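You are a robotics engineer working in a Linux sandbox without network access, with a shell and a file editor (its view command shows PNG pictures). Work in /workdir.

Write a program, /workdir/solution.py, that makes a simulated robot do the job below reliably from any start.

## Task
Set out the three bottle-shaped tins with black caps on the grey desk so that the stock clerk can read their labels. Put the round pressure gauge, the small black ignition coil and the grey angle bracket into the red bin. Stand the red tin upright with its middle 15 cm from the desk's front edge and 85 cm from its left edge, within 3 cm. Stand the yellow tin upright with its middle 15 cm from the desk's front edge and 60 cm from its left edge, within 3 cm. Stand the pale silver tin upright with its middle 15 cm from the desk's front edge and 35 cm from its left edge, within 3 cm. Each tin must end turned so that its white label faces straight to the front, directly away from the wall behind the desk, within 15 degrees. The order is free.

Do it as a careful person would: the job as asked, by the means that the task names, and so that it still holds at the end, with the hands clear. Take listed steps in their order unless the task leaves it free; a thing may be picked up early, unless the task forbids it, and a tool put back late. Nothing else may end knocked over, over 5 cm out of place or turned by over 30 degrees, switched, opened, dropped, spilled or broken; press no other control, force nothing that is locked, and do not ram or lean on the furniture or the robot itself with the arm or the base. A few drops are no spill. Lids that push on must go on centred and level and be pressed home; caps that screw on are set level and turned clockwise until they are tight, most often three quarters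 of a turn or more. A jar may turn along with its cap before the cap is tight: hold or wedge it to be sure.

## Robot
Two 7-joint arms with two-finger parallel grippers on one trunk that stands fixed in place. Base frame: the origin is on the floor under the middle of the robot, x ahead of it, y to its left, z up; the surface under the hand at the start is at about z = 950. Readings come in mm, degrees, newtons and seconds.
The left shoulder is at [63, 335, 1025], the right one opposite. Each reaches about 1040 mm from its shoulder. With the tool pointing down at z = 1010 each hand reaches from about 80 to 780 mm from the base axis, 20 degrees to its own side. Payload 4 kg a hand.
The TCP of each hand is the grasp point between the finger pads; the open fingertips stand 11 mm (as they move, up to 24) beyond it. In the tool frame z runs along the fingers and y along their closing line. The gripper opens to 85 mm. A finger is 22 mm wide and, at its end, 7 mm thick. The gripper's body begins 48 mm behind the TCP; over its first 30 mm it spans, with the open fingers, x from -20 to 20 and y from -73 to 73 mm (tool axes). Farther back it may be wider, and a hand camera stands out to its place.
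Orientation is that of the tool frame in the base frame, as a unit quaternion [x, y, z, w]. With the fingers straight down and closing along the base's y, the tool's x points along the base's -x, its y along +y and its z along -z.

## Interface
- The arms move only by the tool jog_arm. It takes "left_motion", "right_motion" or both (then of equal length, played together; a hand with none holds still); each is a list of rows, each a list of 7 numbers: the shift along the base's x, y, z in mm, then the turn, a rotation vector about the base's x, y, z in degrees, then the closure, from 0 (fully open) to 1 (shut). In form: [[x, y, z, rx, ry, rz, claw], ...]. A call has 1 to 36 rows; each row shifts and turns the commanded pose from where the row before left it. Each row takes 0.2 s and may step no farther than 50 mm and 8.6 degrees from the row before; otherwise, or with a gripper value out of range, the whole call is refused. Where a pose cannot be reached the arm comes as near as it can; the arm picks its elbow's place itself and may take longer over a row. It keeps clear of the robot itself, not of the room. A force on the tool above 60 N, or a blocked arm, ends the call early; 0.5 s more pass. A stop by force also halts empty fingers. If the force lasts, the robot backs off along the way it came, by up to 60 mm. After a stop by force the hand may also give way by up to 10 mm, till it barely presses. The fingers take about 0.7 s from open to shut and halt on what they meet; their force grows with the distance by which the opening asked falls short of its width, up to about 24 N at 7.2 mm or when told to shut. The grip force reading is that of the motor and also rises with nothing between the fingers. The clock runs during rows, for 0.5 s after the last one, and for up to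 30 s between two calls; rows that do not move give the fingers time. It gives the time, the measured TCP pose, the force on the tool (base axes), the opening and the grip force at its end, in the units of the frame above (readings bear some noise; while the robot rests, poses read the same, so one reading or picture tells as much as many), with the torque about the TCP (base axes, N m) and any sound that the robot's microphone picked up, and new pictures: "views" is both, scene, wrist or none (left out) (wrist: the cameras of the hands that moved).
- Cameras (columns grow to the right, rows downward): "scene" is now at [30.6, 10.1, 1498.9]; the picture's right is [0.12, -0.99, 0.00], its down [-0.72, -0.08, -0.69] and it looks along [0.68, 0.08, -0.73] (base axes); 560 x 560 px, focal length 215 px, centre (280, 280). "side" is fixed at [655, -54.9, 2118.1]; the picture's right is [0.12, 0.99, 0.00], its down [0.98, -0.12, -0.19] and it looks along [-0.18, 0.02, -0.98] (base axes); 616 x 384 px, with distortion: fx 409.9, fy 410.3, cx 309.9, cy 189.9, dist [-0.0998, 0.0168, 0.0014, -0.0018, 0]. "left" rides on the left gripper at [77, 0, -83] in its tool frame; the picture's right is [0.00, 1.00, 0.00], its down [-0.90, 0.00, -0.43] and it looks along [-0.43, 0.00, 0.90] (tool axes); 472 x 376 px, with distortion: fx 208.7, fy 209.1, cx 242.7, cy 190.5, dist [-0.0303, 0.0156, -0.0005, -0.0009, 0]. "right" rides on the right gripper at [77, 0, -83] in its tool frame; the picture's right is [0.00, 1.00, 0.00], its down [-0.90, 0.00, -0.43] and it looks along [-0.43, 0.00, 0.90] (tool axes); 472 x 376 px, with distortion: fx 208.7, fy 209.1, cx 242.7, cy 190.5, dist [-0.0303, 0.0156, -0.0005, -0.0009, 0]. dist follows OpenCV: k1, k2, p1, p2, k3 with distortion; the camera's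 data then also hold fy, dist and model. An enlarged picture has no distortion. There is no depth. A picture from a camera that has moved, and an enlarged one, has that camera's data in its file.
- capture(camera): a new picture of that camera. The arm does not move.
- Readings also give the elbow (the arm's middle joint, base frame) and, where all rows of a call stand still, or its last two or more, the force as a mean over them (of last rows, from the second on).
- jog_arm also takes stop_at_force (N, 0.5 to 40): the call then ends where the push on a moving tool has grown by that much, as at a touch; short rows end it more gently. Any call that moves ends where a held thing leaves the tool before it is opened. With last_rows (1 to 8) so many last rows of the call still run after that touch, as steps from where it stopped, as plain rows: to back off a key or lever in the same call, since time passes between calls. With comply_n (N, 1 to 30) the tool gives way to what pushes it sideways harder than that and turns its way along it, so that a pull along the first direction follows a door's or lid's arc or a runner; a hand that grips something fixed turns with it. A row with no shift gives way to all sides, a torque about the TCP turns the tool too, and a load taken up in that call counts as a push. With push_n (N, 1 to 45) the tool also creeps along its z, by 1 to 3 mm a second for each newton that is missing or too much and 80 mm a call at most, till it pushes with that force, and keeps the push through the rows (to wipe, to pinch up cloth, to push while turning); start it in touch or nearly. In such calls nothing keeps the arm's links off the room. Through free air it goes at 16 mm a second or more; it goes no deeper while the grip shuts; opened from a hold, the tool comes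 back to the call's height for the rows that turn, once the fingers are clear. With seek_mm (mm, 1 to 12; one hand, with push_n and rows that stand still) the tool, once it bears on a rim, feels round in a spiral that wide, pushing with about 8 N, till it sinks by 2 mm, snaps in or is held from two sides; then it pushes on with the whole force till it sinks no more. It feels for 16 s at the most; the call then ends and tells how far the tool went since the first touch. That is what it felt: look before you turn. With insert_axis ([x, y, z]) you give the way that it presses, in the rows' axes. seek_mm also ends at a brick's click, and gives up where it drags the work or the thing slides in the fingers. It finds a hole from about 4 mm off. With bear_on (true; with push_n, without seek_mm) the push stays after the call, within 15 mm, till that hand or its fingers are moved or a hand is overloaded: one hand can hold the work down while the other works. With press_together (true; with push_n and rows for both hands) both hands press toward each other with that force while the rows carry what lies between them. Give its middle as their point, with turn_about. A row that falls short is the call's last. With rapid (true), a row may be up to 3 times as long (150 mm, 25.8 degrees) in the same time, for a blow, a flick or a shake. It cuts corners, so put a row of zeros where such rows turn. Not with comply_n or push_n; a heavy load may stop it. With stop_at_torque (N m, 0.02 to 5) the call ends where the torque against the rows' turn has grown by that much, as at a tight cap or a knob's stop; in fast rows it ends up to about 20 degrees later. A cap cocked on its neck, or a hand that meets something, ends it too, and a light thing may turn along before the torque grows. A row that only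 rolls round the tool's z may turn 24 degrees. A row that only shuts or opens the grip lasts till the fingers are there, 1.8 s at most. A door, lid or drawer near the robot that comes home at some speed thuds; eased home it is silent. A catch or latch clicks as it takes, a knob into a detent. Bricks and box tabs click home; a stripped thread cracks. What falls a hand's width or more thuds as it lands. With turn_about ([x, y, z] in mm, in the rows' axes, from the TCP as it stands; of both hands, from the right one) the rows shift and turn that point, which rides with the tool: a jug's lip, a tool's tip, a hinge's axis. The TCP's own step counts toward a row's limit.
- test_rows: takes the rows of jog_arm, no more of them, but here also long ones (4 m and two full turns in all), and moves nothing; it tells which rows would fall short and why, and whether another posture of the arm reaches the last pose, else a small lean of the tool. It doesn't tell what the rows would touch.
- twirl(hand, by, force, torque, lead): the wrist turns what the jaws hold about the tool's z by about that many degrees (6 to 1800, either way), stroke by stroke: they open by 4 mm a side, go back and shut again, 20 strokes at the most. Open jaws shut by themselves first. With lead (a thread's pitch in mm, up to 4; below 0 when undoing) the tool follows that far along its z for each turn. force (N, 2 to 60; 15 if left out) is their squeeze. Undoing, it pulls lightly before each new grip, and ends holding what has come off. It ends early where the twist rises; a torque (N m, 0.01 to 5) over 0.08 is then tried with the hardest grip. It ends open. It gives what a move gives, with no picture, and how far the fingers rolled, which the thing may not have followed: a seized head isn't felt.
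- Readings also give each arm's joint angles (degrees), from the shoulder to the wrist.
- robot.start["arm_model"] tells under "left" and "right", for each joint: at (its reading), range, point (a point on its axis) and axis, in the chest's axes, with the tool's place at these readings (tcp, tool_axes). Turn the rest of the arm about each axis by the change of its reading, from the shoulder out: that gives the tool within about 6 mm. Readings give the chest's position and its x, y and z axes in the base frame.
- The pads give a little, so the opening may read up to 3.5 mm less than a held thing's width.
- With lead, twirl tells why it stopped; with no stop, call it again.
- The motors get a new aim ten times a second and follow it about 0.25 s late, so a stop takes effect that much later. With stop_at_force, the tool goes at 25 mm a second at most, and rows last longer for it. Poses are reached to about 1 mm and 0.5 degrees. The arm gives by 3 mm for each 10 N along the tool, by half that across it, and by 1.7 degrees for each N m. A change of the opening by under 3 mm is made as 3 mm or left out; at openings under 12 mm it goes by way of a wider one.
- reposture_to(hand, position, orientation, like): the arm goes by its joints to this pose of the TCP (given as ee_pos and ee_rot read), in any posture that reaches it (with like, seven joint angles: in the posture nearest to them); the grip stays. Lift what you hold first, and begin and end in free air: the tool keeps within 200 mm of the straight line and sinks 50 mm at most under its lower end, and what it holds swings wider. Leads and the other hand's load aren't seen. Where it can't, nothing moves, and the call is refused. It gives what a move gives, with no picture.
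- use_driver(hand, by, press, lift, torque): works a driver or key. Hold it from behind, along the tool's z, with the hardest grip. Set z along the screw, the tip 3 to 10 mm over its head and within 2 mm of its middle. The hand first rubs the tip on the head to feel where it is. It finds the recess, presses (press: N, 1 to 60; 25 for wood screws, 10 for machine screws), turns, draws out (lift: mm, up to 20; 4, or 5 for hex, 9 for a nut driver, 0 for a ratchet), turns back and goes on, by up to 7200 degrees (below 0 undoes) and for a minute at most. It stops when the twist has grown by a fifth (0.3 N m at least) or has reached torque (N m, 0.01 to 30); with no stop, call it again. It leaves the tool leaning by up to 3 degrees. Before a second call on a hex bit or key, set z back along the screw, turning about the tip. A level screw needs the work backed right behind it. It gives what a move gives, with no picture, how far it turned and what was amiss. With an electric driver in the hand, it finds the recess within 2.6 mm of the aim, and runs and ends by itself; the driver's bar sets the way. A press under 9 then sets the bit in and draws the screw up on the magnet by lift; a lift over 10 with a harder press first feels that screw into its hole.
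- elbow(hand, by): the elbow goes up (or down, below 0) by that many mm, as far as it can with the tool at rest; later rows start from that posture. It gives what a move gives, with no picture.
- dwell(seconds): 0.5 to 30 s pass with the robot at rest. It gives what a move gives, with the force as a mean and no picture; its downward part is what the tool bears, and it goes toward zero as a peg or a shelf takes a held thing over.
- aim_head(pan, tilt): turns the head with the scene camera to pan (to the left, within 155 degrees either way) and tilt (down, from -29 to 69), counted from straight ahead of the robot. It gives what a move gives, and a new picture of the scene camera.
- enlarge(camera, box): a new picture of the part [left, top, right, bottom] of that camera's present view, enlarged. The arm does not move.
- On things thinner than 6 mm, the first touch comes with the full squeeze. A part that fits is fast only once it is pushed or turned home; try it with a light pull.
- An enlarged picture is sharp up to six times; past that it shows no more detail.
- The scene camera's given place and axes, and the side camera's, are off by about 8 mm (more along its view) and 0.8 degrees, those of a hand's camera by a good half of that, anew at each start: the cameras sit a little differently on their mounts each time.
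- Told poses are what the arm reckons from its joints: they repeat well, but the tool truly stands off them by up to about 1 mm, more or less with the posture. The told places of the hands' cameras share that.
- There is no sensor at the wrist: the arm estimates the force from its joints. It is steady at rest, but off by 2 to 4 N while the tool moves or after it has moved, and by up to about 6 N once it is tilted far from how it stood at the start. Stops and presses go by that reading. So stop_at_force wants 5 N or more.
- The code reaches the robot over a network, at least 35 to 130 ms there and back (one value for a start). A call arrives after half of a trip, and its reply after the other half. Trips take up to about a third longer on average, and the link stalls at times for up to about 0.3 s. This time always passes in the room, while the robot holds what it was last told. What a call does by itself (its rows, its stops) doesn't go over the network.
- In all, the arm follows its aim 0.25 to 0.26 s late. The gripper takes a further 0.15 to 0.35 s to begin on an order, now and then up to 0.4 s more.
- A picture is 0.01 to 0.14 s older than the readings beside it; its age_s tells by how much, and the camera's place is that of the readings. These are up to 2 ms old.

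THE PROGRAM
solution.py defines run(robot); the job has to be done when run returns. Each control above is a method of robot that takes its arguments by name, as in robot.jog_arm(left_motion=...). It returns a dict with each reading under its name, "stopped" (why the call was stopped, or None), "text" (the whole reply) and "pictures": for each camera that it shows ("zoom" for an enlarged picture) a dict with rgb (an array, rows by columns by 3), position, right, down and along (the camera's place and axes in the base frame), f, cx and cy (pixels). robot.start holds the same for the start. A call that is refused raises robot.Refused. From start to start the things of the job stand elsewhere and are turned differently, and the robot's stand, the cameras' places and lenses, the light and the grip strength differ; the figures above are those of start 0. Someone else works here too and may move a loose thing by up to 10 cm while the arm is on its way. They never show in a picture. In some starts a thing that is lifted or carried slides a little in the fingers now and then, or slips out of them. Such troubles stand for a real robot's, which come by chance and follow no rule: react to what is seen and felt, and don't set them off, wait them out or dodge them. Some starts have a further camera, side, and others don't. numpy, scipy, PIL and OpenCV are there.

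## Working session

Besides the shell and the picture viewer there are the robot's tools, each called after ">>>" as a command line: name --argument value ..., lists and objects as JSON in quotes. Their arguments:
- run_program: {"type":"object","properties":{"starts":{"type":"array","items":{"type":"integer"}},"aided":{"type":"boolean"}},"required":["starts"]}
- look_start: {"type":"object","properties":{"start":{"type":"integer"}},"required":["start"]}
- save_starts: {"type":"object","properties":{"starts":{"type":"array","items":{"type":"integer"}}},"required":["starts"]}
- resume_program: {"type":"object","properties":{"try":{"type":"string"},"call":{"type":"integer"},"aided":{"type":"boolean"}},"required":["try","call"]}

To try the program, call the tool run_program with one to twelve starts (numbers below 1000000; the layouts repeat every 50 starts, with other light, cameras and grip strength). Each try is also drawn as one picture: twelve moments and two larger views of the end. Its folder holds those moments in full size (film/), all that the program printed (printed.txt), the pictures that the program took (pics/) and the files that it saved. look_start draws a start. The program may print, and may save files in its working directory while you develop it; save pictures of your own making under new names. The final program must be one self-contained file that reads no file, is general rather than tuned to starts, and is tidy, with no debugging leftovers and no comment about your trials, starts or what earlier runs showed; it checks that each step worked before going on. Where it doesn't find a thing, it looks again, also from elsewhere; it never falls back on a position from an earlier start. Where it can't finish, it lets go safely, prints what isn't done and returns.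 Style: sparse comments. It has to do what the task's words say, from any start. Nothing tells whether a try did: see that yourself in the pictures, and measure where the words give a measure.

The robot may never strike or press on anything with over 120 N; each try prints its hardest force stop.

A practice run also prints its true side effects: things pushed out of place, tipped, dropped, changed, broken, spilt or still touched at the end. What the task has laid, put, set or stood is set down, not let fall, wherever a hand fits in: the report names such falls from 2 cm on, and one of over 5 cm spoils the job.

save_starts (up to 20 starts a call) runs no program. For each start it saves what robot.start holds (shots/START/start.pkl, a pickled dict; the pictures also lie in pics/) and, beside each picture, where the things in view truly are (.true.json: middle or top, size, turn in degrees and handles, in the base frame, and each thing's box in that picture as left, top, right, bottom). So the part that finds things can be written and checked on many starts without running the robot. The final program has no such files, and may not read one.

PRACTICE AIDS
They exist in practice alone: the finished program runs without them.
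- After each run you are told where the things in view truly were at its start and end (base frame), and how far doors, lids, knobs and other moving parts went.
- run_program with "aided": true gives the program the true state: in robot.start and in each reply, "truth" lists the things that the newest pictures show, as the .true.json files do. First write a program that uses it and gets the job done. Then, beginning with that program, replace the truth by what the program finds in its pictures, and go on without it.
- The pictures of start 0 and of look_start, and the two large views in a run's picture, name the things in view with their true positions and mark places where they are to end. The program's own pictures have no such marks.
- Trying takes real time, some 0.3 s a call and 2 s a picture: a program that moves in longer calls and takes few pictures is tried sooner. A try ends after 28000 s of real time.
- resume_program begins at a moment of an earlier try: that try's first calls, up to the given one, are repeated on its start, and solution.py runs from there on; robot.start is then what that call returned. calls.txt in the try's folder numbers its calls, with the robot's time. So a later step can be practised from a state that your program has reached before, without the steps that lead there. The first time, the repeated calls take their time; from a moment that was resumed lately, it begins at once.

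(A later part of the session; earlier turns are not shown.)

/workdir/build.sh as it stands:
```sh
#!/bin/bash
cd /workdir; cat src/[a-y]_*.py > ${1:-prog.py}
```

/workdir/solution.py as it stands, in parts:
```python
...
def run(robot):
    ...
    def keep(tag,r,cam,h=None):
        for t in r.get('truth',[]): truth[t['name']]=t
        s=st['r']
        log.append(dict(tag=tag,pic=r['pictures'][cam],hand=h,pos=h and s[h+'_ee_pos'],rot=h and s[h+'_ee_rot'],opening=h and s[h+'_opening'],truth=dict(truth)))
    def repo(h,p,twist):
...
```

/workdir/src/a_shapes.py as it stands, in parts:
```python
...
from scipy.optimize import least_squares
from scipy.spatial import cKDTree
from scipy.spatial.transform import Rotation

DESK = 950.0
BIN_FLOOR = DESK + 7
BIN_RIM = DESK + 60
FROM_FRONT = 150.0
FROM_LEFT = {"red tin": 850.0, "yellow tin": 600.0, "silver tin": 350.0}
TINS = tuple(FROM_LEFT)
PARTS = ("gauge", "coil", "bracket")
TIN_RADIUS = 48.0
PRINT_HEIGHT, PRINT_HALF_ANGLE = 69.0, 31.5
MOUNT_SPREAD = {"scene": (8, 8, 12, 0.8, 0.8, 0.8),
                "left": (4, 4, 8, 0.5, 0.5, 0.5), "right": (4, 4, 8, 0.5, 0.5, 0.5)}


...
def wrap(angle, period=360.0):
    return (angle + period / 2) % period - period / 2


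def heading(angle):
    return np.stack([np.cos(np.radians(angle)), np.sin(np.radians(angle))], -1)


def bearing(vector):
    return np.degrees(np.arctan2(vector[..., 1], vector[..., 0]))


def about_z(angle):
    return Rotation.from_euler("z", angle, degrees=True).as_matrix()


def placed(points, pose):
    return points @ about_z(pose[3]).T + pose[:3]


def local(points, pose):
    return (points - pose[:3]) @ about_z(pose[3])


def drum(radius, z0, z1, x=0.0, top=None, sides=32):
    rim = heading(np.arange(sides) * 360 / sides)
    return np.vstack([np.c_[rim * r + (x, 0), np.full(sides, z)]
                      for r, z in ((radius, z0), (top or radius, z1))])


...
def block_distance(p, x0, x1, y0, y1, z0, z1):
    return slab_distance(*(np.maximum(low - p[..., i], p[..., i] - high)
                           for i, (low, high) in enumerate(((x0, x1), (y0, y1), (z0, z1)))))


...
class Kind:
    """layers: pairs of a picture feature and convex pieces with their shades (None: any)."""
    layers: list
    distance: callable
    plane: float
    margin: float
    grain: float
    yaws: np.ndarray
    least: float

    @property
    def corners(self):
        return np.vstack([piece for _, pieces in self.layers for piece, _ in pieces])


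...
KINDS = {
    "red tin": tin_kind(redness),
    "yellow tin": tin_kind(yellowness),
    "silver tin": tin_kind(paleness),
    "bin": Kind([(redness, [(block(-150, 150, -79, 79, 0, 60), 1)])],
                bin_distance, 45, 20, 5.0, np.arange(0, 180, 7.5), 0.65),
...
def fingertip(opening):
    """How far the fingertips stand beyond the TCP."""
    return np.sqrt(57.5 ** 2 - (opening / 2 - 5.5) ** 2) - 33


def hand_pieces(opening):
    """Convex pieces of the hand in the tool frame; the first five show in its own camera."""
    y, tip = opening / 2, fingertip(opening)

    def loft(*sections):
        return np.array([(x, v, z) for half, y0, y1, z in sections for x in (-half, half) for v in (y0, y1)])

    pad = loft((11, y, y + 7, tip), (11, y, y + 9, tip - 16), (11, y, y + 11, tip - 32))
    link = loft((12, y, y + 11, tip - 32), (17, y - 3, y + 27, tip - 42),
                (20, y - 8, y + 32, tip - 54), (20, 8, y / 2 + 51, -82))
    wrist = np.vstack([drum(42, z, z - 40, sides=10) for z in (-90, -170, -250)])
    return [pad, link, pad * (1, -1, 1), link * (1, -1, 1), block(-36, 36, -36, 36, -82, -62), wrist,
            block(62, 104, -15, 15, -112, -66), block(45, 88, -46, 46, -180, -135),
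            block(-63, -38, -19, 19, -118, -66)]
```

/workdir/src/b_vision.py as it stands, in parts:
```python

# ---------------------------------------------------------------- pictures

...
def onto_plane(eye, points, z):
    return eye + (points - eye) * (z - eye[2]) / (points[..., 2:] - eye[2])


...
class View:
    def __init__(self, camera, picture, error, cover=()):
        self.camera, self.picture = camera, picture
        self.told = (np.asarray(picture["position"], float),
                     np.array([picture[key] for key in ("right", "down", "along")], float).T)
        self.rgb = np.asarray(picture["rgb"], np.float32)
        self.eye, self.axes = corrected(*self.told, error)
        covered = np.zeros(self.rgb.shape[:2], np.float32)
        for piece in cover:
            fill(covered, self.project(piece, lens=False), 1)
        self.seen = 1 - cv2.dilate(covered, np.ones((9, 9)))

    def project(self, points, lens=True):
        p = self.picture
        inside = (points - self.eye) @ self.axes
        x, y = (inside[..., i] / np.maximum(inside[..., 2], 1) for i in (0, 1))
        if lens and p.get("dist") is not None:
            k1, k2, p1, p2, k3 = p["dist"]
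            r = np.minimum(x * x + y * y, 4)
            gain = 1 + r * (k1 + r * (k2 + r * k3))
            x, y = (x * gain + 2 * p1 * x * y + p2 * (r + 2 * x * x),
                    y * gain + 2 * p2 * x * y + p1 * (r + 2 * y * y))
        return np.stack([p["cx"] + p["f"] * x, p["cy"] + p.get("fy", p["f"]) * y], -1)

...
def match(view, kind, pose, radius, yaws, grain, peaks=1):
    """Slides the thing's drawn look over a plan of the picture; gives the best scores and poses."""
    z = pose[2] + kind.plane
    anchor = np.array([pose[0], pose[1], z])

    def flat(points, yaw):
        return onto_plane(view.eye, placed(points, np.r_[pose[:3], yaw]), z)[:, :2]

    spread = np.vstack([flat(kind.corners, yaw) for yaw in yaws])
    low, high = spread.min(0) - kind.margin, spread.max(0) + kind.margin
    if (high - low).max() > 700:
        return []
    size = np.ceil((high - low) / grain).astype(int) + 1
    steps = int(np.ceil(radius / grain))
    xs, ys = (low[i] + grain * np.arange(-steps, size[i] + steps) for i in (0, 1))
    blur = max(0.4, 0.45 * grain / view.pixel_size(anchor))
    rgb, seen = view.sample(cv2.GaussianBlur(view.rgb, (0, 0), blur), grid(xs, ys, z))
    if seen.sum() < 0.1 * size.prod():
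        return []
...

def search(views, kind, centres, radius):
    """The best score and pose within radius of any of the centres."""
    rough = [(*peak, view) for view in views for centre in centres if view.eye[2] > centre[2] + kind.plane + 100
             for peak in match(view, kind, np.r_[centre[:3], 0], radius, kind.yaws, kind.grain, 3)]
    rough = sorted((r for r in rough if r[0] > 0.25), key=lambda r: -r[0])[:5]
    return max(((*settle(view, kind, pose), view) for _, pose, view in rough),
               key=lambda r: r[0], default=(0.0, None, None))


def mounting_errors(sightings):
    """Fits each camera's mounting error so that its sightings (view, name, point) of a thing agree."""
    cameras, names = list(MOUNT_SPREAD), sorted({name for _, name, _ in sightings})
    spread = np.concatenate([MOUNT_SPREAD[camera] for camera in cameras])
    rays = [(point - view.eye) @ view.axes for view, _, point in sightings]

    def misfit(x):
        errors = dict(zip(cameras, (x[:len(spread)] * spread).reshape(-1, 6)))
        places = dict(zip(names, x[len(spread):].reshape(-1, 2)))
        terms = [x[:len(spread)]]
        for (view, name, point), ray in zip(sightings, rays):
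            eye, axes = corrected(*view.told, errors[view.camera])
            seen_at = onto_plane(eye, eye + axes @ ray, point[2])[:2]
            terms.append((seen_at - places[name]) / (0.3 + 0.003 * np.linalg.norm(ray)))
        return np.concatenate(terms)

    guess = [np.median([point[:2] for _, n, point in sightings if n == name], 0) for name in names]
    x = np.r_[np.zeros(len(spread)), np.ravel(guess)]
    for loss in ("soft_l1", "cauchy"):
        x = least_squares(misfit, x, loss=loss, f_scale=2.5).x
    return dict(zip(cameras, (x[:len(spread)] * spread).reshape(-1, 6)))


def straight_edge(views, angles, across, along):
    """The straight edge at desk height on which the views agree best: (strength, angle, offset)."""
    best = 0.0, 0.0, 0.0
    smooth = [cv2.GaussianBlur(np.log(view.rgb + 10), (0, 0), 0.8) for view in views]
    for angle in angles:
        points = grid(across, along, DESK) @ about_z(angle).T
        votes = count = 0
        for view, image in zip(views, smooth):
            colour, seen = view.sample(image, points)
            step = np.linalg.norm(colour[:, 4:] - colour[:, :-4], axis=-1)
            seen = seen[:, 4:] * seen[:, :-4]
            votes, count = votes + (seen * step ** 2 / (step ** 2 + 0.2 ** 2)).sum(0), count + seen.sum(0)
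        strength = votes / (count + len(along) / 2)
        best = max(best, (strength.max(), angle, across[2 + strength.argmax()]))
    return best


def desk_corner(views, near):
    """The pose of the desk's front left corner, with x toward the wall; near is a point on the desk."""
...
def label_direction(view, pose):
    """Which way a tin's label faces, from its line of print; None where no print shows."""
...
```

```bash
cd /workdir && python - <<'E'
s=open('src/b_vision.py').read()
s=s.replace('''        strength = votes / (count + len(along) / 2)
''','''        strength = np.convolve(votes / (count + len(along) / 2), np.array([1, 2, 3, 2, 1]) / 9, "same")
''')
a=s.index('def search('); b=s.index('def mounting_errors')
s=s[:a]+'''def search(views, kind, centres, radius, slack=0.0):
    """The likely poses within radius of any of the centres, the best first, each with its view."""
    rough = [(*peak, view) for view in views for centre in centres if view.eye[2] > centre[2] + kind.plane + 100
             for peak in match(view, kind, np.r_[centre[:3], 0], radius, kind.yaws, kind.grain, 3)]
    rough = sorted((r for r in rough if r[0] > 0.3), key=lambda r: -r[0])[:6]
    found = []
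    for score, pose, view in sorted(((*settle(view, kind, p), v) for _, p, v in rough), key=lambda r: -r[0]):
        if score > kind.least - slack and all(apart(pose, other) > 40 for other, _ in found):
            found.append((pose, view))
    return found


'''+s[b:]
open('src/b_vision.py','w').write(s)
s=open('src/a_shapes.py').read()
s=s.replace('''def about_z(angle):''','''def apart(a, b):
    return np.hypot(a[..., 0] - b[..., 0], a[..., 1] - b[..., 1])


def raised(point, z):
    return np.r_[point[:2], z, point[3:]]


def about_z(angle):''')
s=s.replace('from scipy.spatial import cKDTree\n','')
s=s.replace('TIN_RADIUS = 48.0\n','''TIN_RADIUS = 48.0
TRAVEL = 1175.0
OPEN = 85.0
MAX_TWIST = 160.0
''')
s+='''

def filled(pieces):
    """The corners of convex pieces with the points halfway between them, thinned out."""
    points = np.vstack([((piece[:, None] + piece[None]) / 2).reshape(-1, 3) for piece in pieces])
    return points[np.unique(np.round(points / 9), axis=0, return_index=True)[1]]
'''
s=s.replace("wrist = np.vstack([drum(42, z, z - 40, sides=10) for z in (-90, -170, -250)])","wrist = drum(45, -90, -260, sides=8)")
open('src/a_shapes.py','w').write(s)
E
cat > src/c_arm.py <<'E'


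# ---------------------------------------------------------------- arms

class Trouble(Exception):
    """A step did not go as planned."""


class Arm:
    def __init__(self, robot, side):
        self.robot, self.side, self.reading = robot, side, robot.start
        self.sign = 1 if side == "left" else -1
        self.shoulder = np.array([62.0, 335.0 * self.sign, 1025.0])
        self.rest = np.array([330.0, 470.0 * self.sign, 1200.0, 0.0, 0.0])
        self.asked = OPEN

    @property
    def position(self):
        return np.array(self.reading[self.side + "_ee_pos"], float)

    @property
    def rotation(self):
        return Rotation.from_quat(self.reading[self.side + "_ee_rot"])

    @property
    def opening(self):
        return float(np.clip(self.reading[self.side + "_opening"], 0, OPEN))

    @property
    def here(self):
        radial = Rotation.from_euler("z", self.azimuth(self.position), degrees=True)
        _, tilt, roll = (radial.inv() * self.rotation * DOWN.inv()).as_euler("XYZ", degrees=True)
        return np.r_[self.position, wrap(roll - 180), max(-tilt, 0)]

    def azimuth(self, points):
        return bearing(points[..., :2] - self.shoulder[:2])

    def orientation(self, waypoints):
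        angles = np.stack([self.azimuth(waypoints), -waypoints[..., 4], 180 + waypoints[..., 3]], -1)
        return Rotation.from_euler("ZYZ", angles, degrees=True) * DOWN

    def least_lean(self, points):
        """The smallest lean that neither stretches the arm out nor bends the wrist to its stop."""
        leans = np.arange(0, 60.1, 0.5)
        out = apart(points, self.shoulder)[..., None] - HAND * np.sin(np.radians(leans))
        up = points[..., 2:3] - self.shoulder[2] + HAND * np.cos(np.radians(leans))
        span = np.hypot(out, up)
        bend = np.arccos(np.clip((span ** 2 + FOREARM ** 2 - UPPER_ARM ** 2) / (2 * span * FOREARM), -1, 1))
        fits = (span < UPPER_ARM + FOREARM - 22) & (np.degrees(np.arctan2(up, out) - bend) - leans < 22)
        return np.where(fits.any(-1), leans[fits.argmax(-1)], leans[-1])

    def reachable(self, waypoints):
        waypoints = np.array(waypoints, float)
        waypoints[..., 4] = np.maximum(waypoints[..., 4], self.least_lean(waypoints))
        return waypoints

    def between(self, stops, step):
        """Waypoints along the stops, about step mm of travel of the hand's outer parts apart."""
        legs = [np.linspace(a, b, 2 + int(np.linalg.norm((b - a) * (1, 1, 1, 2, 4)) / step))[1:]
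                for a, b in zip(stops, stops[1:])]
        return self.reachable(np.vstack(legs))

    def rows(self, stops, pace):
        rows, position, rotation = [], self.position, self.rotation
        start = self.here
        for stop in stops:
            path = self.between([start, self.reachable(stop)], min(pace / 3, 3))
            for i, (point, turned) in enumerate(zip(path[:, :3], self.orientation(path))):
                shift, turn = point - position, np.degrees((turned * rotation.inv()).as_rotvec())
                if np.linalg.norm(shift) >= pace or np.linalg.norm(turn) >= 6.5 or i == len(path) - 1:
                    rows.append([*shift, *turn])
                    position, rotation = point, turned
            start = path[-1]
        return rows

    def jog(self, rows, **options):
        """Plays the rows; gives why they were cut short, or None."""
        rows = [[*map(float, row), 1 - self.asked / OPEN] for row in rows]
        for i in range(0, len(rows), 36):
            self.reading = self.robot.jog_arm(**{self.side + "_motion": rows[i:i + 36]}, views="none", **options)
            if self.reading["stopped"]:
                return self.reading["stopped"]
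        return None

    def move(self, *stops, pace=40.0):
        stopped = self.jog(self.rows(stops, pace) + [np.zeros(6)])
        if stopped or np.linalg.norm(self.position - stops[-1][:3]) > 8:
            raise Trouble(f"the {self.side} hand did not get there ({stopped or 'out of reach'})")

    def feel(self, stop, pace=4.0):
        """Creeps toward the stop till something is touched; gives the height that is left."""
        for force in (6, 8):
            if not self.jog(self.rows([stop], pace), stop_at_force=force) or self.position[2] - stop[2] < 10:
                break
        return self.position[2] - stop[2]

    def grip(self, opening):
        self.asked = opening
        self.jog([np.zeros(6)] * 4)
        return self.opening

    def unwind(self):
        """Goes to the resting place with the wrist in the middle of its range."""
        turn = -self.sign * self.azimuth(self.rest)
        self.reading = self.robot.reposture_to(
            hand=self.side, position=self.rest[:3].tolist(), like=[float(turn), 0, 0, 78, 0, 100, 0],
            orientation=self.orientation(self.rest).as_quat().tolist())

    def carried(self, points, waypoints):
        """Where points of the tool frame are at each of the waypoints."""
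        return points @ self.orientation(waypoints).as_matrix().swapaxes(-1, -2) + waypoints[..., None, :3]

    def in_hand(self, points):
        return self.rotation.inv().apply(points - self.position)
E
python - <<'E'
s=open('/workdir/src/a_shapes.py').read()
s=s.replace('MAX_TWIST = 160.0\n','''MAX_TWIST = 160.0
UPPER_ARM, FOREARM, HAND = 420.8, 314.3, 309.5
DOWN = Rotation.from_quat([0, 1, 0, 0])
''')
open('/workdir/src/a_shapes.py','w').write(s)
E
cat > src/d_job.py <<'E'


# ---------------------------------------------------------------- the job

@dataclass
class Hold:
    """A way to take a part: where along its x, closing in which direction, fingertips how high."""
    x: float
    closing: float
    width: float
    tips: float
    opening: float
    cost: float = 0.0


HOLDS = {
    "gauge": [Hold(0, 90 + skew, 64, 4, OPEN, abs(skew) / 15) for skew in (0, -20, 20, -40, 40)],
    "coil": [Hold(0, 90, 46, 3, 72), Hold(0, 90, 46, 3, 60, 3)],
    "bracket": [Hold(41.5, 0, 7, 11, 36), Hold(41.5, 0, 7, 11, 22, 3), Hold(22, 90, 50, 2, 70, 25)],
}
BIN_SPOTS = {"gauge": 0.0, "coil": 85.0, "bracket": -85.0}
CAP_WIDTH, CAP_MIDDLE, TIN_LIFT = 45.0, DESK + 166, 25.0


def shortfall(room, wanted):
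    return np.maximum(wanted - room, 0) ** 2 / wanted


class Job:
    def __init__(self, robot):
        self.robot = robot
        self.left, self.right = self.arms = Arm(robot, "left"), Arm(robot, "right")
        self.errors = {camera: np.zeros(6) for camera in MOUNT_SPREAD}
        self.poses, self.labels, self.unknown, self.done = {}, {}, [], set()
        self.head = self.corner = None

    # looking

    def hand_view(self, arm):
        picture = self.robot.capture(camera=arm.side)["pictures"][arm.side]
        cover = [arm.rotation.apply(piece) + arm.position for piece in hand_pieces(arm.opening)[:5]]
        return View(arm.side, picture, self.errors[arm.side], cover)

    def head_view(self, point, radius):
        head = self.head.recalibrated(self.errors)
        centre = head.project(np.array(point, float))
        half = max(47, radius * head.picture["f"] / ((point - head.eye) @ head.axes[:, 2]))
        centre = np.clip(centre, half, np.array(head.rgb.shape[1::-1]) - half)
        box = [int(v) for v in (*(centre - half), *(centre + half))]
        return View("scene", self.robot.enlarge(camera="scene", box=box)["pictures"]["zoom"], self.errors["scene"])

    def desk_views(self):
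        for arm in self.arms:
            self.park(arm)
        return [self.head_view(np.array([500, y, DESK + 50]), 310) for y in (300, -50, -400)]

    def look_from(self, arm, waypoint):
        self.travel(arm, np.array(waypoint, float))
        return self.hand_view(arm)

    def survey(self):
        for arm in self.arms:
            back = np.r_[min(arm.position[0], 300), arm.position[1], 1200]
            arm.jog([np.r_[(raised(arm.position, 1200) - arm.position) / 3, 0, 0, 0]] * 3
                    + [np.r_[(back[:2] - arm.position[:2]) / 8, 0, 0, 0, 0]] * 8)
        for arm in self.arms:
            arm.unwind()
        self.head = View("scene", self.robot.aim_head(pan=0, tilt=45)["pictures"]["scene"], np.zeros(6))
        views = self.desk_views()
        for name, kind in KINDS.items():
            for pose, _ in search(views, kind, DESK_CELLS, 105)[:1]:
                self.poses[name] = pose
        tins = np.array([self.poses[name] for name in TINS if name in self.poses])
        if not len(tins):
            raise Trouble("no tin is in sight")
        row, middle, end = tins[:, 0].min(), tins[:, 1].mean(), tins[:, 1].max()
        # Behind the tins stand other things, and beside them tall ones.
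        self.unknown = [(tins[:, 0].max() + 75, 2000, -2000, 2000, 0, DESK + 175), (row, 2000, end + 90, 2000, 0, 2000)]
        views.append(self.look_from(self.left, (row - 200, end + 170, 1200, 0, 25)))
        for arm, y in ((self.left, middle + 30), (self.right, middle - 260)):
            views += [self.look_from(arm, (row - 110, y, 1220, twist, 0)) for twist in (-115, 0, 115)]
            self.park(arm)
        views = self.calibrate(views)
        self.corner = desk_corner(views + [self.head.recalibrated(self.errors)], np.array([row, middle]))
        if self.corner is None:
            views += [self.look_from(self.left, (row - 220, end + 250, 1260, twist, 15)) for twist in (-60, 30)]
            self.corner = desk_corner(views, np.array([row, middle]))

    def calibrate(self, views):
        for radius in (40, 12):
            sightings = []
            for view, (name, pose) in product(views, self.poses.items()):
                kind = KINDS[name]
                for score, rough in match(view, kind, pose, radius, pose[3:], kind.grain):
                    score, fine = settle(view, kind, rough) if score > 0.3 else (0, None)
                    if score > kind.least:
                        sightings.append((view, name, fine[:3] + (0, 0, kind.plane)))
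            self.errors = mounting_errors([s for s in sightings if s[1] != "bin"])
            views = [view.recalibrated(self.errors) for view in views]
            for name in {name for _, name, _ in sightings}:
                self.poses[name][:2] = np.median(
                    [view.recalibrated(self.errors).retraced(view, point)[:2]
                     for view, seen, point in sightings if seen == name], 0)
        return views

    def spot(self, name, view, radius, near=None):
        """Looks for a thing near where it was; notes its pose if it is there."""
        near = self.poses[name] if near is None else near
        for pose, _ in search([view], KINDS[name], [near], radius)[:1]:
            self.poses[name] = pose
            return True
        return False

    def arm_for(self, name, *places):
        if name not in TINS:
            return self.right
        return min(self.arms, key=lambda arm: max(apart(place, arm.shoulder) for place in places))

    def look_over(self, name, pose):
        """Looks for a thing with a hand camera from above that pose."""
        arm = self.arm_for(name, pose)
        for twist in (0, -90 * arm.sign):
            view = self.look_from(arm, (pose[0] - 30, pose[1], TRAVEL + 25, twist, 0))
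            if self.spot(name, view, 40, pose) or self.spot(name, view, 140, pose):
                return True
        return False

    def find(self, name):
        """Looks all over the desk for a thing, with the head and then with the hands."""
        self.poses.pop(name, None)
        if name in PARTS and "bin" in self.poses and self.look_over(name, raised(self.poses["bin"], BIN_FLOOR)):
            if self.in_bin(name):
                return
        for pose, _ in search(self.desk_views(), KINDS[name], DESK_CELLS, 105, slack=0.12)[:3]:
            if self.look_over(name, pose):
                return
        for y in np.arange(-550, 400, 180):
            arm = self.left if y > 100 else self.right
            view = self.look_from(arm, (420, y, 1240, 0, 15))
            for pose, _ in search([view], KINDS[name], DESK_CELLS, 105, slack=0.08)[:1]:
                if self.look_over(name, pose):
                    return
        raise Trouble(f"the {name} is not in sight")

    def inspect(self, name):
        """Reads a tin's place and the direction of its label with the head camera."""
        for arm in self.arms:
            self.park(arm)
        for radius in (30, 140):
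            view = self.head_view(raised(self.poses[name], DESK + 90)[:3], radius + 110)
            if self.spot(name, view, radius):
                self.labels[name] = label_direction(view, self.poses[name])
                return
        self.poses.pop(name)
        raise Trouble(f"the {name} is not where it was")

    # planning

    def room(self, arm, waypoints, opening, load=None, skip=None):
        """The least distance of the hand and its load from the other things, at each waypoint."""
        points = filled(hand_pieces(opening))
        points = arm.carried(points if load is None else np.vstack([points, load]), waypoints)
        distances = [KINDS[name].distance(local(points, pose)) for name, pose in self.poses.items() if name != skip]
        distances += [np.maximum(block_distance(points, *zone), -30) / 2 + 10 for zone in self.unknown]
        return np.min(distances, axis=(0, -1)) if distances else np.full(len(waypoints), np.inf)

    def route(self, arm, end, load=None, skip=None):
        """A level way to the waypoint: straight if that is clear, else by the best point between."""
        start, end = arm.here, arm.reachable(end)

        def cost(stops):
            path = arm.between([start, *stops], 30)
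            crowding = shortfall(self.room(arm, path, arm.opening, load, skip), 25)
            return 0.2 * len(path) + crowding.sum(), crowding.max()

        if cost([end])[1] < 1:
            return [end]
        near, far = np.minimum(start, end), np.maximum(start, end)
        ways = [[np.r_[x, y, far[2], twist, far[4] if load is not None else near[4]], end]
                for x in np.linspace(max(near[0] - 120, 280), far[0], 4)
                for y in np.linspace(near[1] - 60, far[1] + 60, 5) for twist in (start[3], end[3])]
        return min([[end]] + ways, key=lambda stops: cost(stops)[0])

    def travel(self, arm, end):
        for other in self.arms:
            if other is not arm and end is not arm.rest:
                self.park(other)
        if arm.position[2] < TRAVEL - 5:
            arm.move(raised(arm.here, TRAVEL))
        arm.move(*self.route(arm, end))

    def park(self, arm):
        if np.abs(arm.here - arm.rest).max() > 10:
            self.travel(arm, arm.rest)

    # taking and leaving

    def take(self, arm, name, plan):
        """Grips a thing at the waypoint that plan gives, planning anew after each look."""
        for _ in range(4):
            grasp, width, opening = plan()
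            above = raised(grasp, max(grasp[2] + 75, TRAVEL if name in TINS else 0))
            arm.asked = opening
            self.travel(arm, raised(grasp, max(above[2], TRAVEL)))
            for height in sorted({max(above[2], TRAVEL), above[2]}, reverse=True):
                if abs(arm.position[2] - height) > 5:
                    arm.move(raised(plan()[0], height))
                view = self.hand_view(arm)
                if not (self.spot(name, view, 25) or self.spot(name, view, 140)):
                    self.poses.pop(name)
                    raise Trouble(f"the {name} is not where it was")
                grasp, width, opening = plan()
                if apart(grasp, arm.position) > 15 or abs(grasp[3] - arm.here[3]) > 15:
                    break
            else:
                break
        else:
            raise Trouble(f"the {name} does not stay in one place")
        arm.asked = opening
        arm.move(raised(grasp, grasp[2] + (35 if name in TINS else 55)))
        if arm.feel(grasp, 5) > 4:
            raise Trouble(f"the fingers met something over the {name}")
        if abs(arm.grip(0) - width) > 5:
            raise Trouble(f"the fingers missed the {name}")
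        return arm.in_hand(filled([placed(piece, self.poses[name]) for piece in KINDS[name].body]))

    def carry(self, arm, name, *stops):
        width = arm.opening
        try:
            arm.move(*stops, pace=25)
        finally:
            if arm.opening < width - 4:
                raise Trouble(f"the {name} slipped out of the fingers")

    def set_down(self, arm, name, end, spare):
        """Lowers the held thing till it bears, and lets go of it."""
        width = arm.opening
        if arm.position[2] > end[2] + 35:
            self.carry(arm, name, raised(end, end[2] + 28))
        left = arm.feel(raised(end, end[2] - 8), 2.5) - 8
        if arm.opening < width - 4:
            raise Trouble(f"the {name} slipped out of the fingers")
        if left > 22:
            raise Trouble(f"the {name} met something on its way down")
        arm.grip(min(width + spare, OPEN))
        arm.move(raised(arm.here, arm.position[2] + 50), pace=15)

    def let_go(self, arm):
        """After a trouble: puts down whatever is still held and brings the hand clear."""
        if arm.asked == 0:
            if arm.opening > 3:
                arm.feel(raised(arm.here, DESK + 22), 3)
            arm.grip(min(arm.opening + 16, OPEN))
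        if arm.position[2] < TRAVEL - 5:
            arm.jog(arm.rows([raised(arm.here, TRAVEL)], 20))
        if arm.asked < OPEN:
            arm.grip(OPEN)

    # parts

    def in_bin(self, name):
        x, y, _ = np.abs(local(self.poses[name][:3], self.poses["bin"]))
        return x < 135 and y < 65

    def part_grasp(self, arm, name):
        pose, options = self.poses[name], []
        for hold, side in product(HOLDS[name], (-90, 90)):
            point = placed(np.array([hold.x, 0, hold.tips + fingertip(hold.width)]), pose)
            twist = wrap(pose[3] + hold.closing + side - arm.azimuth(point))
            grasp = arm.reachable(np.r_[point, twist, 0])
            room = self.room(arm, grasp[None], hold.opening, skip=name)[0]
            cost = hold.cost + 3 * shortfall(room, 18) + abs(twist - arm.here[3]) / 40 + 999 * (abs(twist) > MAX_TWIST)
            options.append((cost, grasp, hold.width, hold.opening))
        return min(options, key=lambda option: option[0])[1:]

    def bin_slot(self, arm, name, load):
        """The waypoint that rests the held part on a free piece of the bin's floor."""
        tray, grasp = self.poses["bin"], arm.here
        tray = np.r_[tray[:3], wrap(tray[3] - 45, 180) + 45]
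        middle = arm.in_hand(self.poses[name][:3])
        options = np.array([np.r_[placed(np.array([u, v, 0]), tray), 0, 0, abs(u - BIN_SPOTS[name]) + abs(v), turn]
                            for u in np.arange(-100, 101, 12.5) for v in (-25, -12, 0, 12, 25)
                            for turn in np.arange(0, 360, 45)])
        slots, strays, turns = options[:, :5], options[:, 5], options[:, 6]
        facing = tray[3] + turns
        slots[:, :2] -= middle[0] * heading(facing) + middle[1] * heading(facing - 90)
        slots[:, 2] = grasp[2] - self.poses[name][2] + BIN_FLOOR
        slots[:, 3] = wrap(facing - arm.azimuth(slots))
        slots = arm.reachable(slots)
        slots[:, 2] += BIN_FLOOR - arm.carried(load, slots)[..., 2].min(-1)
        room = self.room(arm, slots, min(arm.opening + 14, OPEN), load, name)
        cost = (3 * shortfall(room, 16) + strays / 8 + np.abs(slots[:, 3] - grasp[3]) / 60 + slots[:, 4]
                + 999 * (np.abs(slots[:, 3]) > MAX_TWIST))
        return slots[cost.argmin()]

    def stow(self, name):
        arm = self.right
        if "bin" not in self.poses or not self.look_over("bin", self.poses["bin"]):
            self.find("bin")
        if name not in self.poses:
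            self.find(name)
        if not self.in_bin(name):
            load = self.take(arm, name, lambda: self.part_grasp(arm, name))
            slot = self.bin_slot(arm, name, load)
            middle = arm.in_hand(self.poses[name][:3])
            height = slot[2] + BIN_RIM + 14 - BIN_FLOOR
            self.carry(arm, name, raised(arm.here, height))
            self.carry(arm, name, *self.route(arm, raised(slot, height), load, name))
            self.set_down(arm, name, slot, 14)
            self.poses[name] = np.r_[arm.carried(middle[None], slot)[0, :2], BIN_FLOOR, 0]
            self.let_go(arm)
            if not self.spot(name, self.hand_view(arm), 30) and not self.look_over(name, self.poses[name]):
                self.poses.pop(name)
                raise Trouble(f"the {name} does not show in the bin")
        return self.in_bin(name)

    # tins

    def goal(self, name):
        return placed(np.array([FROM_FRONT, -FROM_LEFT[name], 0]), self.corner)

    def turn_needed(self, name):
        label = self.labels.get(name)
        if label is None:
            label = bearing(self.poses[name][:2] - self.head.eye[:2])
        return wrap(self.corner[3] + 180 - label)

    def stands_right(self, name):
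        return apart(self.poses[name], self.goal(name)) < 12 and abs(self.turn_needed(name)) < 6 \
            and self.labels[name] is not None

    def tin_moves(self, arm, name):
        """Waypoints that take a tin by its cap and stand it on its goal, turned as far as the arm can."""
        caps = np.array([raised(place[:3], CAP_MIDDLE) for place in (self.poses[name], self.goal(name))])
        lean = arm.least_lean(caps + (0, 0, 12 + TIN_LIFT)).max()
        behind = fingertip(CAP_WIDTH) - 10
        ends = caps + behind * np.c_[-np.sin(np.radians(lean)) * heading(arm.azimuth(caps)),
                                     np.full(2, np.cos(np.radians(lean)))]
        if lean > 0:
            return np.c_[ends, (0, 0), (lean, lean)]
        turn = self.turn_needed(name) + arm.azimuth(ends[0]) - arm.azimuth(ends[1])
        options = np.array([np.c_[ends, (twist, wrap(twist + turn)), (0, 0)]
                            for twist in np.arange(-MAX_TWIST, MAX_TWIST + 1, 10)])
        room = self.room(arm, options.reshape(-1, 5), OPEN, skip=name).reshape(-1, 2)
        twists = options[..., 3]
        cost = (shortfall(room, 25).sum(1) + (twists ** 2).sum(1) / 4000 + np.abs(twists[:, 0] - arm.here[3]) / 30
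                + 999 * (np.abs(twists[:, 1]) > MAX_TWIST))
        return options[cost.argmin()]

    def stand(self, name):
        if self.corner is None:
            raise Trouble("the desk's edges were not found")
        if name not in self.poses:
            self.find(name)
        self.inspect(name)
        if not self.stands_right(name):
            arm = self.arm_for(name, self.poses[name], self.goal(name))
            moves = []

            def plan():
                moves[:] = self.tin_moves(arm, name)
                return moves[0], CAP_WIDTH, OPEN

            load = self.take(arm, name, plan)
            end = moves[1]
            self.carry(arm, name, raised(arm.here, end[2] + TIN_LIFT))
            self.carry(arm, name, *self.route(arm, raised(end, end[2] + TIN_LIFT), load, name))
            self.set_down(arm, name, end, OPEN)
            self.poses[name] = np.r_[self.goal(name), 0]
            self.inspect(name)
        return self.stands_right(name)

    # all of it

    def blocked(self, name):
        return self.corner is not None and any(
            KINDS[other].distance(local(self.goal(name) + (0, 0, 5), pose)) < TIN_RADIUS + 12
            for other, pose in self.poses.items() if other != name and other not in self.done)

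    def work(self):
        tries = dict.fromkeys(PARTS + TINS, 0)
        while waiting := [name for name, count in tries.items() if name not in self.done and count < 8]:
            name = min(waiting, key=lambda n: (n in TINS, n in TINS and self.blocked(n)))
            tries[name] += 1
            try:
                if self.stand(name) if name in TINS else self.stow(name):
                    self.done.add(name)
            except (Trouble, self.robot.Refused) as trouble:
                print(trouble)
                for arm in self.arms:
                    self.let_go(arm)


def run(robot):
    job = Job(robot)
    try:
        job.survey()
        job.work()
        for arm in job.arms:
            job.park(arm)
    except (Trouble, robot.Refused) as trouble:
        print(trouble)
        for arm in job.arms:
            job.let_go(arm)
    missing = [name for name in PARTS + TINS if name not in job.done]
    print("Not done: " + ", ".join(missing) if missing else "All done.")
E
python - <<'E'
s=open('/workdir/src/b_vision.py').read()
s=s.replace('''        self.camera, self.picture = camera, picture
''','''        self.camera, self.picture, self.cover = camera, picture, cover
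''')
s=s.replace('''    def project(self, points, lens=True):''','''    def recalibrated(self, errors):
        return View(self.camera, self.picture, errors[self.camera], self.cover)

    def retraced(self, view, point):
        """Where a point lies at its height that the same picture, calibrated as view, showed there."""
        return onto_plane(self.eye, self.eye + self.axes @ view.axes.T @ (point - view.eye), point[2])

    def project(self, points, lens=True):''')
s=s.replace('''    if (high - low).max() > 700:''','''    if (high - low).max() > 700 or view.eye[2] < z + 100:''')
s=s.replace('for centre in centres if view.eye[2] > centre[2] + kind.plane + 100\n','for centre in centres\n')
open('/workdir/src/b_vision.py','w').write(s)
s=open('/workdir/src/a_shapes.py').read()
s=s.replace('''    @property
    def corners(self):
        return np.vstack([piece for _, pieces in self.layers for piece, _ in pieces])''','''    @property
    def body(self):
        return [piece for _, pieces in self.layers for piece, _ in pieces]''')
s=s.replace('DOWN = Rot','DESK_CELLS = [np.array([x, y, DESK]) for x in (330, 530, 730) for y in range(-650, 600, 200)]\nDOWN = Rot')
open('/workdir/src/a_shapes.py','w').write(s)
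s=open('/workdir/src/b_vision.py').read()
s=s.replace('flat(kind.corners, yaw)','flat(np.vstack(kind.body), yaw)')
open('/workdir/src/b_vision.py','w').write(s)
E
cat > src/z_dev.py <<'E'


# ---- dev only
import time as _time, pickle as _pickle, traceback as _tb
_NAMES={'red tin':'empty petrol tin','yellow tin':'empty oil tin','silver tin':'sample tin','bin':'parts bin','gauge':'pressure gauge','coil':'ignition coil','bracket':'engine bracket'}
_S=dict(truth={},n=0,t=0,views=[])
np.set_printoptions(precision=1,suppress=True,linewidth=200)
def _tpose(n):
    t=_S['truth'].get(_NAMES[n])
    if t is None: return None
    c=np.array(t['centre'],float); yaw=t['yaw']
    if n=='gauge': yaw-=90; c[:2]-=14.5*heading(yaw)
    if n=='bin': yaw+=90
    if n in TINS: yaw-=90
    return np.r_[c[:2],t['foot_top_z'][0],wrap(yaw)]
class _Robot:
    def __init__(s,r):
        s.r=r; s.start=r.start; s.Refused=r.Refused
        for t in r.start.get('truth',[]): _S['truth'][t['name']]=t
    def __getattr__(s,k):
        def f(**kw):
            out=getattr(s.r,k)(**kw); _S['n']+=1; _S['t']=out.get('time',_S['t'])
            for t in out.get('truth',[]): _S['truth'][t['name']]=t
            if k=='jog_arm':
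                h='left' if 'left_motion' in kw else 'right'
                print('   #%d t%.0f %s %drows%s'%(_S['n'],_S['t'],h,len(kw[h+'_motion']),' g' if 'stop_at_force' in kw else ''),np.array(out[h+'_ee_pos']),'op',out[h+'_opening'],'F',out[h+'_contact_force'],'j',np.round(out[h+'_joint angles']).astype(int),out['stopped'] or '',[out[q] for q in out if 'reach' in q] or '',out.get('sound',''))
            return out
        return f
_settle=settle
def settle(view,kind,pose):
    r=_settle(view,kind,pose); _S.setdefault('sc',[]).append(r[0]); return r
def _wrap(name,after):
    f=getattr(Job,name)
    def g(self,*a,**k):
        _S['sc']=[]
        r=f(self,*a,**k); after(self,r,*a); return r
    setattr(Job,name,g)
def _err(n,p):
    t=_tpose(n)
    if t is None: return ''
    return 'ERR %s'%np.r_[p[:3]-t[:3],0 if n in TINS else wrap(p[3]-t[3],180 if n=='bin' else 360)]
_wrap('spot',lambda s,r,n,v,rad,*a:print('spot',n,v.camera,rad,r,np.round(sorted(_S['sc'])[::-1][:2],2).tolist(),*((s.poses[n],_err(n,s.poses[n])) if r else ())))
def _sv(s,r):
    print('SURVEY corner',s.corner,{k:np.round(v,1).tolist() for k,v in s.errors.items()})
    for n,p in s.poses.items(): print('  ',n,p,_err(n,p))
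_wrap('survey',_sv)
_wrap('inspect',lambda s,r,n:print('INSPECT',n,s.labels[n],'turn %.1f'%s.turn_needed(n),'true',_tpose(n)))
_wrap('bin_slot',lambda s,r,arm,n,load:print('slot',n,r,'room',s.room(arm,r[None],min(arm.opening+14,85),load,n)))
_wrap('route',lambda s,r,*a:len(r)>1 and print('route',*r))
for _n in ('hand_view','head_view'):
    _wrap(_n,lambda s,r,*a:_S['views'].append(dict(n=_S['n'],camera=r.camera,picture=r.picture,error=s.errors[r.camera],cover=r.cover,truth=dict(_S['truth']))))
_run=run
def run(robot):
    t0=_time.process_time()
    try: _run(_Robot(robot))
    except Exception: print(_tb.format_exc())
    _pickle.dump(_S['views'],open('views.pkl','wb'))
    print('calls',_S['n'],'time',_S['t'],'cpu %.0f'%(_time.process_time()-t0)); print(' '*3000)
E
cat > dev.sh <<'E'
#!/bin/bash
cd /workdir; ./build.sh; cat prog.py src/z_dev.py > solution.py; python -m pyflakes prog.py 2>/dev/null; python -c "import solution"
E
chmod +x dev.sh; ./dev.sh
```

```text
(no output)
```

>>> run_program --starts '[0]' --aided true

```text
start 0: the program ran to its end; ended at 22 s after 8 calls; force stops 0; side effects: none; picture: runs/007_start0/film.png
truly, at the start (base frame, mm): pressure gauge middle [397.0, -253.0, 963.0], turned 125.0 degrees; parts bin middle [682.0, -380.0, 980.0], turned 0.0 degrees; ignition coil middle [400.0, -396.0, 966.0], turned -12.0 degrees; engine bracket middle [362.0, -71.0, 965.0], turned 180.0 degrees; empty petrol tin middle [648.0, -108.0, 1036.0], turned 85.0 degrees; empty oil tin middle [637.0, 71.0, 1036.0], turned 8.0 degrees; sample tin middle [641.0, 243.0, 1036.0], turned 123.0 degrees; empty oil tin cap middle [637.0, 71.0, 1116.0], turned 8.0 degrees; empty petrol tin cap middle [648.0, -108.0, 1116.0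], turned 85.0 degrees; sample tin cap middle [641.0, 243.0, 1116.0], turned 123.0 degrees; end cover middle [534.0, -533.0, 962.0], turned -114.0 degrees
truly, at the end (base frame, mm): pressure gauge middle [397.0, -253.0, 963.0], turned 125.0 degrees; parts bin middle [682.0, -380.0, 980.0], turned 0.0 degrees; ignition coil middle [400.0, -396.0, 966.0], turned -12.0 degrees; engine bracket middle [362.0, -71.0, 965.0], turned 180.0 degrees; empty petrol tin middle [648.0, -108.0, 1036.0], turned 85.0 degrees; empty oil tin middle [637.0, 71.0, 1036.0], turned 8.0 degrees; sample tin middle [641.0, 243.0, 1036.0], turned 123.0 degrees; end cover middle [534.0, -533.0, 962.0], turned -114.0 degrees; seal box middle [462.0, -695.0, 980.0], turned -71.0 degrees; sample tin cap middle [641.0, 243.0, 1116.0], turned 123.0 degrees
```

```bash
cd /workdir && grep -v '^ *$' runs/007_start0/printed.txt | cut -c1-250 | tail -30
```

```text
   #1 t3 left 11rows [ 299.6   50.2 1200.3] op 85.3 F [-0.5, -0.8, 0.3] j [ 38   9 -14  69   2 103 128]   
   #2 t6 right 11rows [ 299.3 -249.9 1200.9] op 85.3 F [1.3, -1.4, 0.6] j [ -77   18 -120   84   16  105  139]   
Traceback (most recent call last):
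  File "solution.py", line 997, in run
    try: _run(_Robot(robot))
         ~~~~^^^^^^^^^^^^^^^
  File "solution.py", line 933, in run
    job.survey()
    ~~~~~~~~~~^^
  File "solution.py", line 978, in g
    r=f(self,*a,**k); after(self,r,*a); return r
  File "solution.py", line 607, in survey
    for pose, _ in search(views, kind, DESK_CELLS, 105)[:1]:
                   ~~~~~~^^^^^^^^^^^^^^^^^^^^^^^^^^^^^^
  File "solution.py", line 348, in search
    for score, pose, view in sorted(((*settle(view, kind, p), v) for _, p, v in rough), key=lambda r: -r[0]):
                             ~~~~~~^^^^^^^^^^^^^^^^^^^^^^^^^^^^^^^^^^^^^^^^^^^^^^^^^^^^^^^^^^^^^^^^^^^^^^^^^
  File "solution.py", line 348, in <genexpr>
    for score, pose, view in sorted(((*settle(view, kind, p), v) for _, p, v in rough), key=lambda r: -r[0]):
                                              ^^^^
NameError: cannot access free variable 'view' where it is not associated with a value in enclosing scope. Did you mean: 'View'?
calls 8 time 21.9 cpu 1
```

```bash
cd /workdir && sed -i 's/(\*settle(view, kind, p), v) for/(*settle(v, kind, p), v) for/' src/b_vision.py && ./dev.sh && cat > pr.sh <<'E'
#!/bin/bash
# pr.sh RUN START [grep args]
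f=$(ls -d /workdir/runs/$1_start$2)/printed.txt; shift 2
if [ $# -gt 0 ]; then grep -v '^ *$' $f | grep "$@" | cut -c1-220; else grep -v '^ *$' $f | cut -c1-220; fi
E
chmod +x pr.sh; wc -l prog.py
```

```text
942 prog.py
```

>>> run_program --starts '[0]' --aided true

```text
start 0: the program ran to its end; ended at 399 s after 187 calls; force stops 0; side effects: none; picture: runs/008_start0/film.png
truly, at the start (base frame, mm): pressure gauge middle [397.0, -253.0, 963.0], turned 125.0 degrees; parts bin middle [682.0, -380.0, 980.0], turned 0.0 degrees; ignition coil middle [400.0, -396.0, 966.0], turned -12.0 degrees; engine bracket middle [362.0, -71.0, 965.0], turned 180.0 degrees; empty petrol tin middle [648.0, -108.0, 1036.0], turned 85.0 degrees; empty oil tin middle [637.0, 71.0, 1036.0], turned 8.0 degrees; sample tin middle [641.0, 243.0, 1036.0], turned 123.0 degrees; empty oil tin cap middle [637.0, 71.0, 1116.0], turned 8.0 degrees; empty petrol tin cap middle [648.0, -108.0, 1116.0], turned 85.0 degrees; sample tin cap middle [641.0, 243.0, 1116.0], turned 123.0 degrees; end cover middle [534.0, -533.0, 962.0], turned -114.0 degrees
truly, at the end (base frame, mm): pressure gauge middle [659.0, -363.0, 967.0], turned -137.0 degrees; parts bin middle [682.0, -380.0, 980.0], turned 0.0 degrees; ignition coil middle [673.0, -301.0, 970.0], turned -135.0 degrees; engine bracket middle [681.0, -448.0, 969.0], turned -134.0 degrees; empty petrol tin middle [450.0, -153.0, 1036.0], turned -84.0 degrees; grey desk top [650.0, -110.0, 950.0], turned -90.0 degrees; empty oil tin middle [452.0, 98.0, 1036.0], turned -85.0 degrees; sample tin middle [449.0, 346.0, 1036.0], turned -88.0 degrees; sample tin cap middle [449.0, 346.0, 1116.0], turned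 -88.0 degrees; end cover middle [534.0, -533.0, 962.0], turned -114.0 degrees; seal box middle [462.0, -695.0, 980.0], turned -71.0 degrees; empty petrol tin cap middle [450.0, -153.0, 1116.0], turned -84.0 degrees; empty oil tin cap middle [452.0, 98.0, 1116.0], turned -85.0 degrees
```

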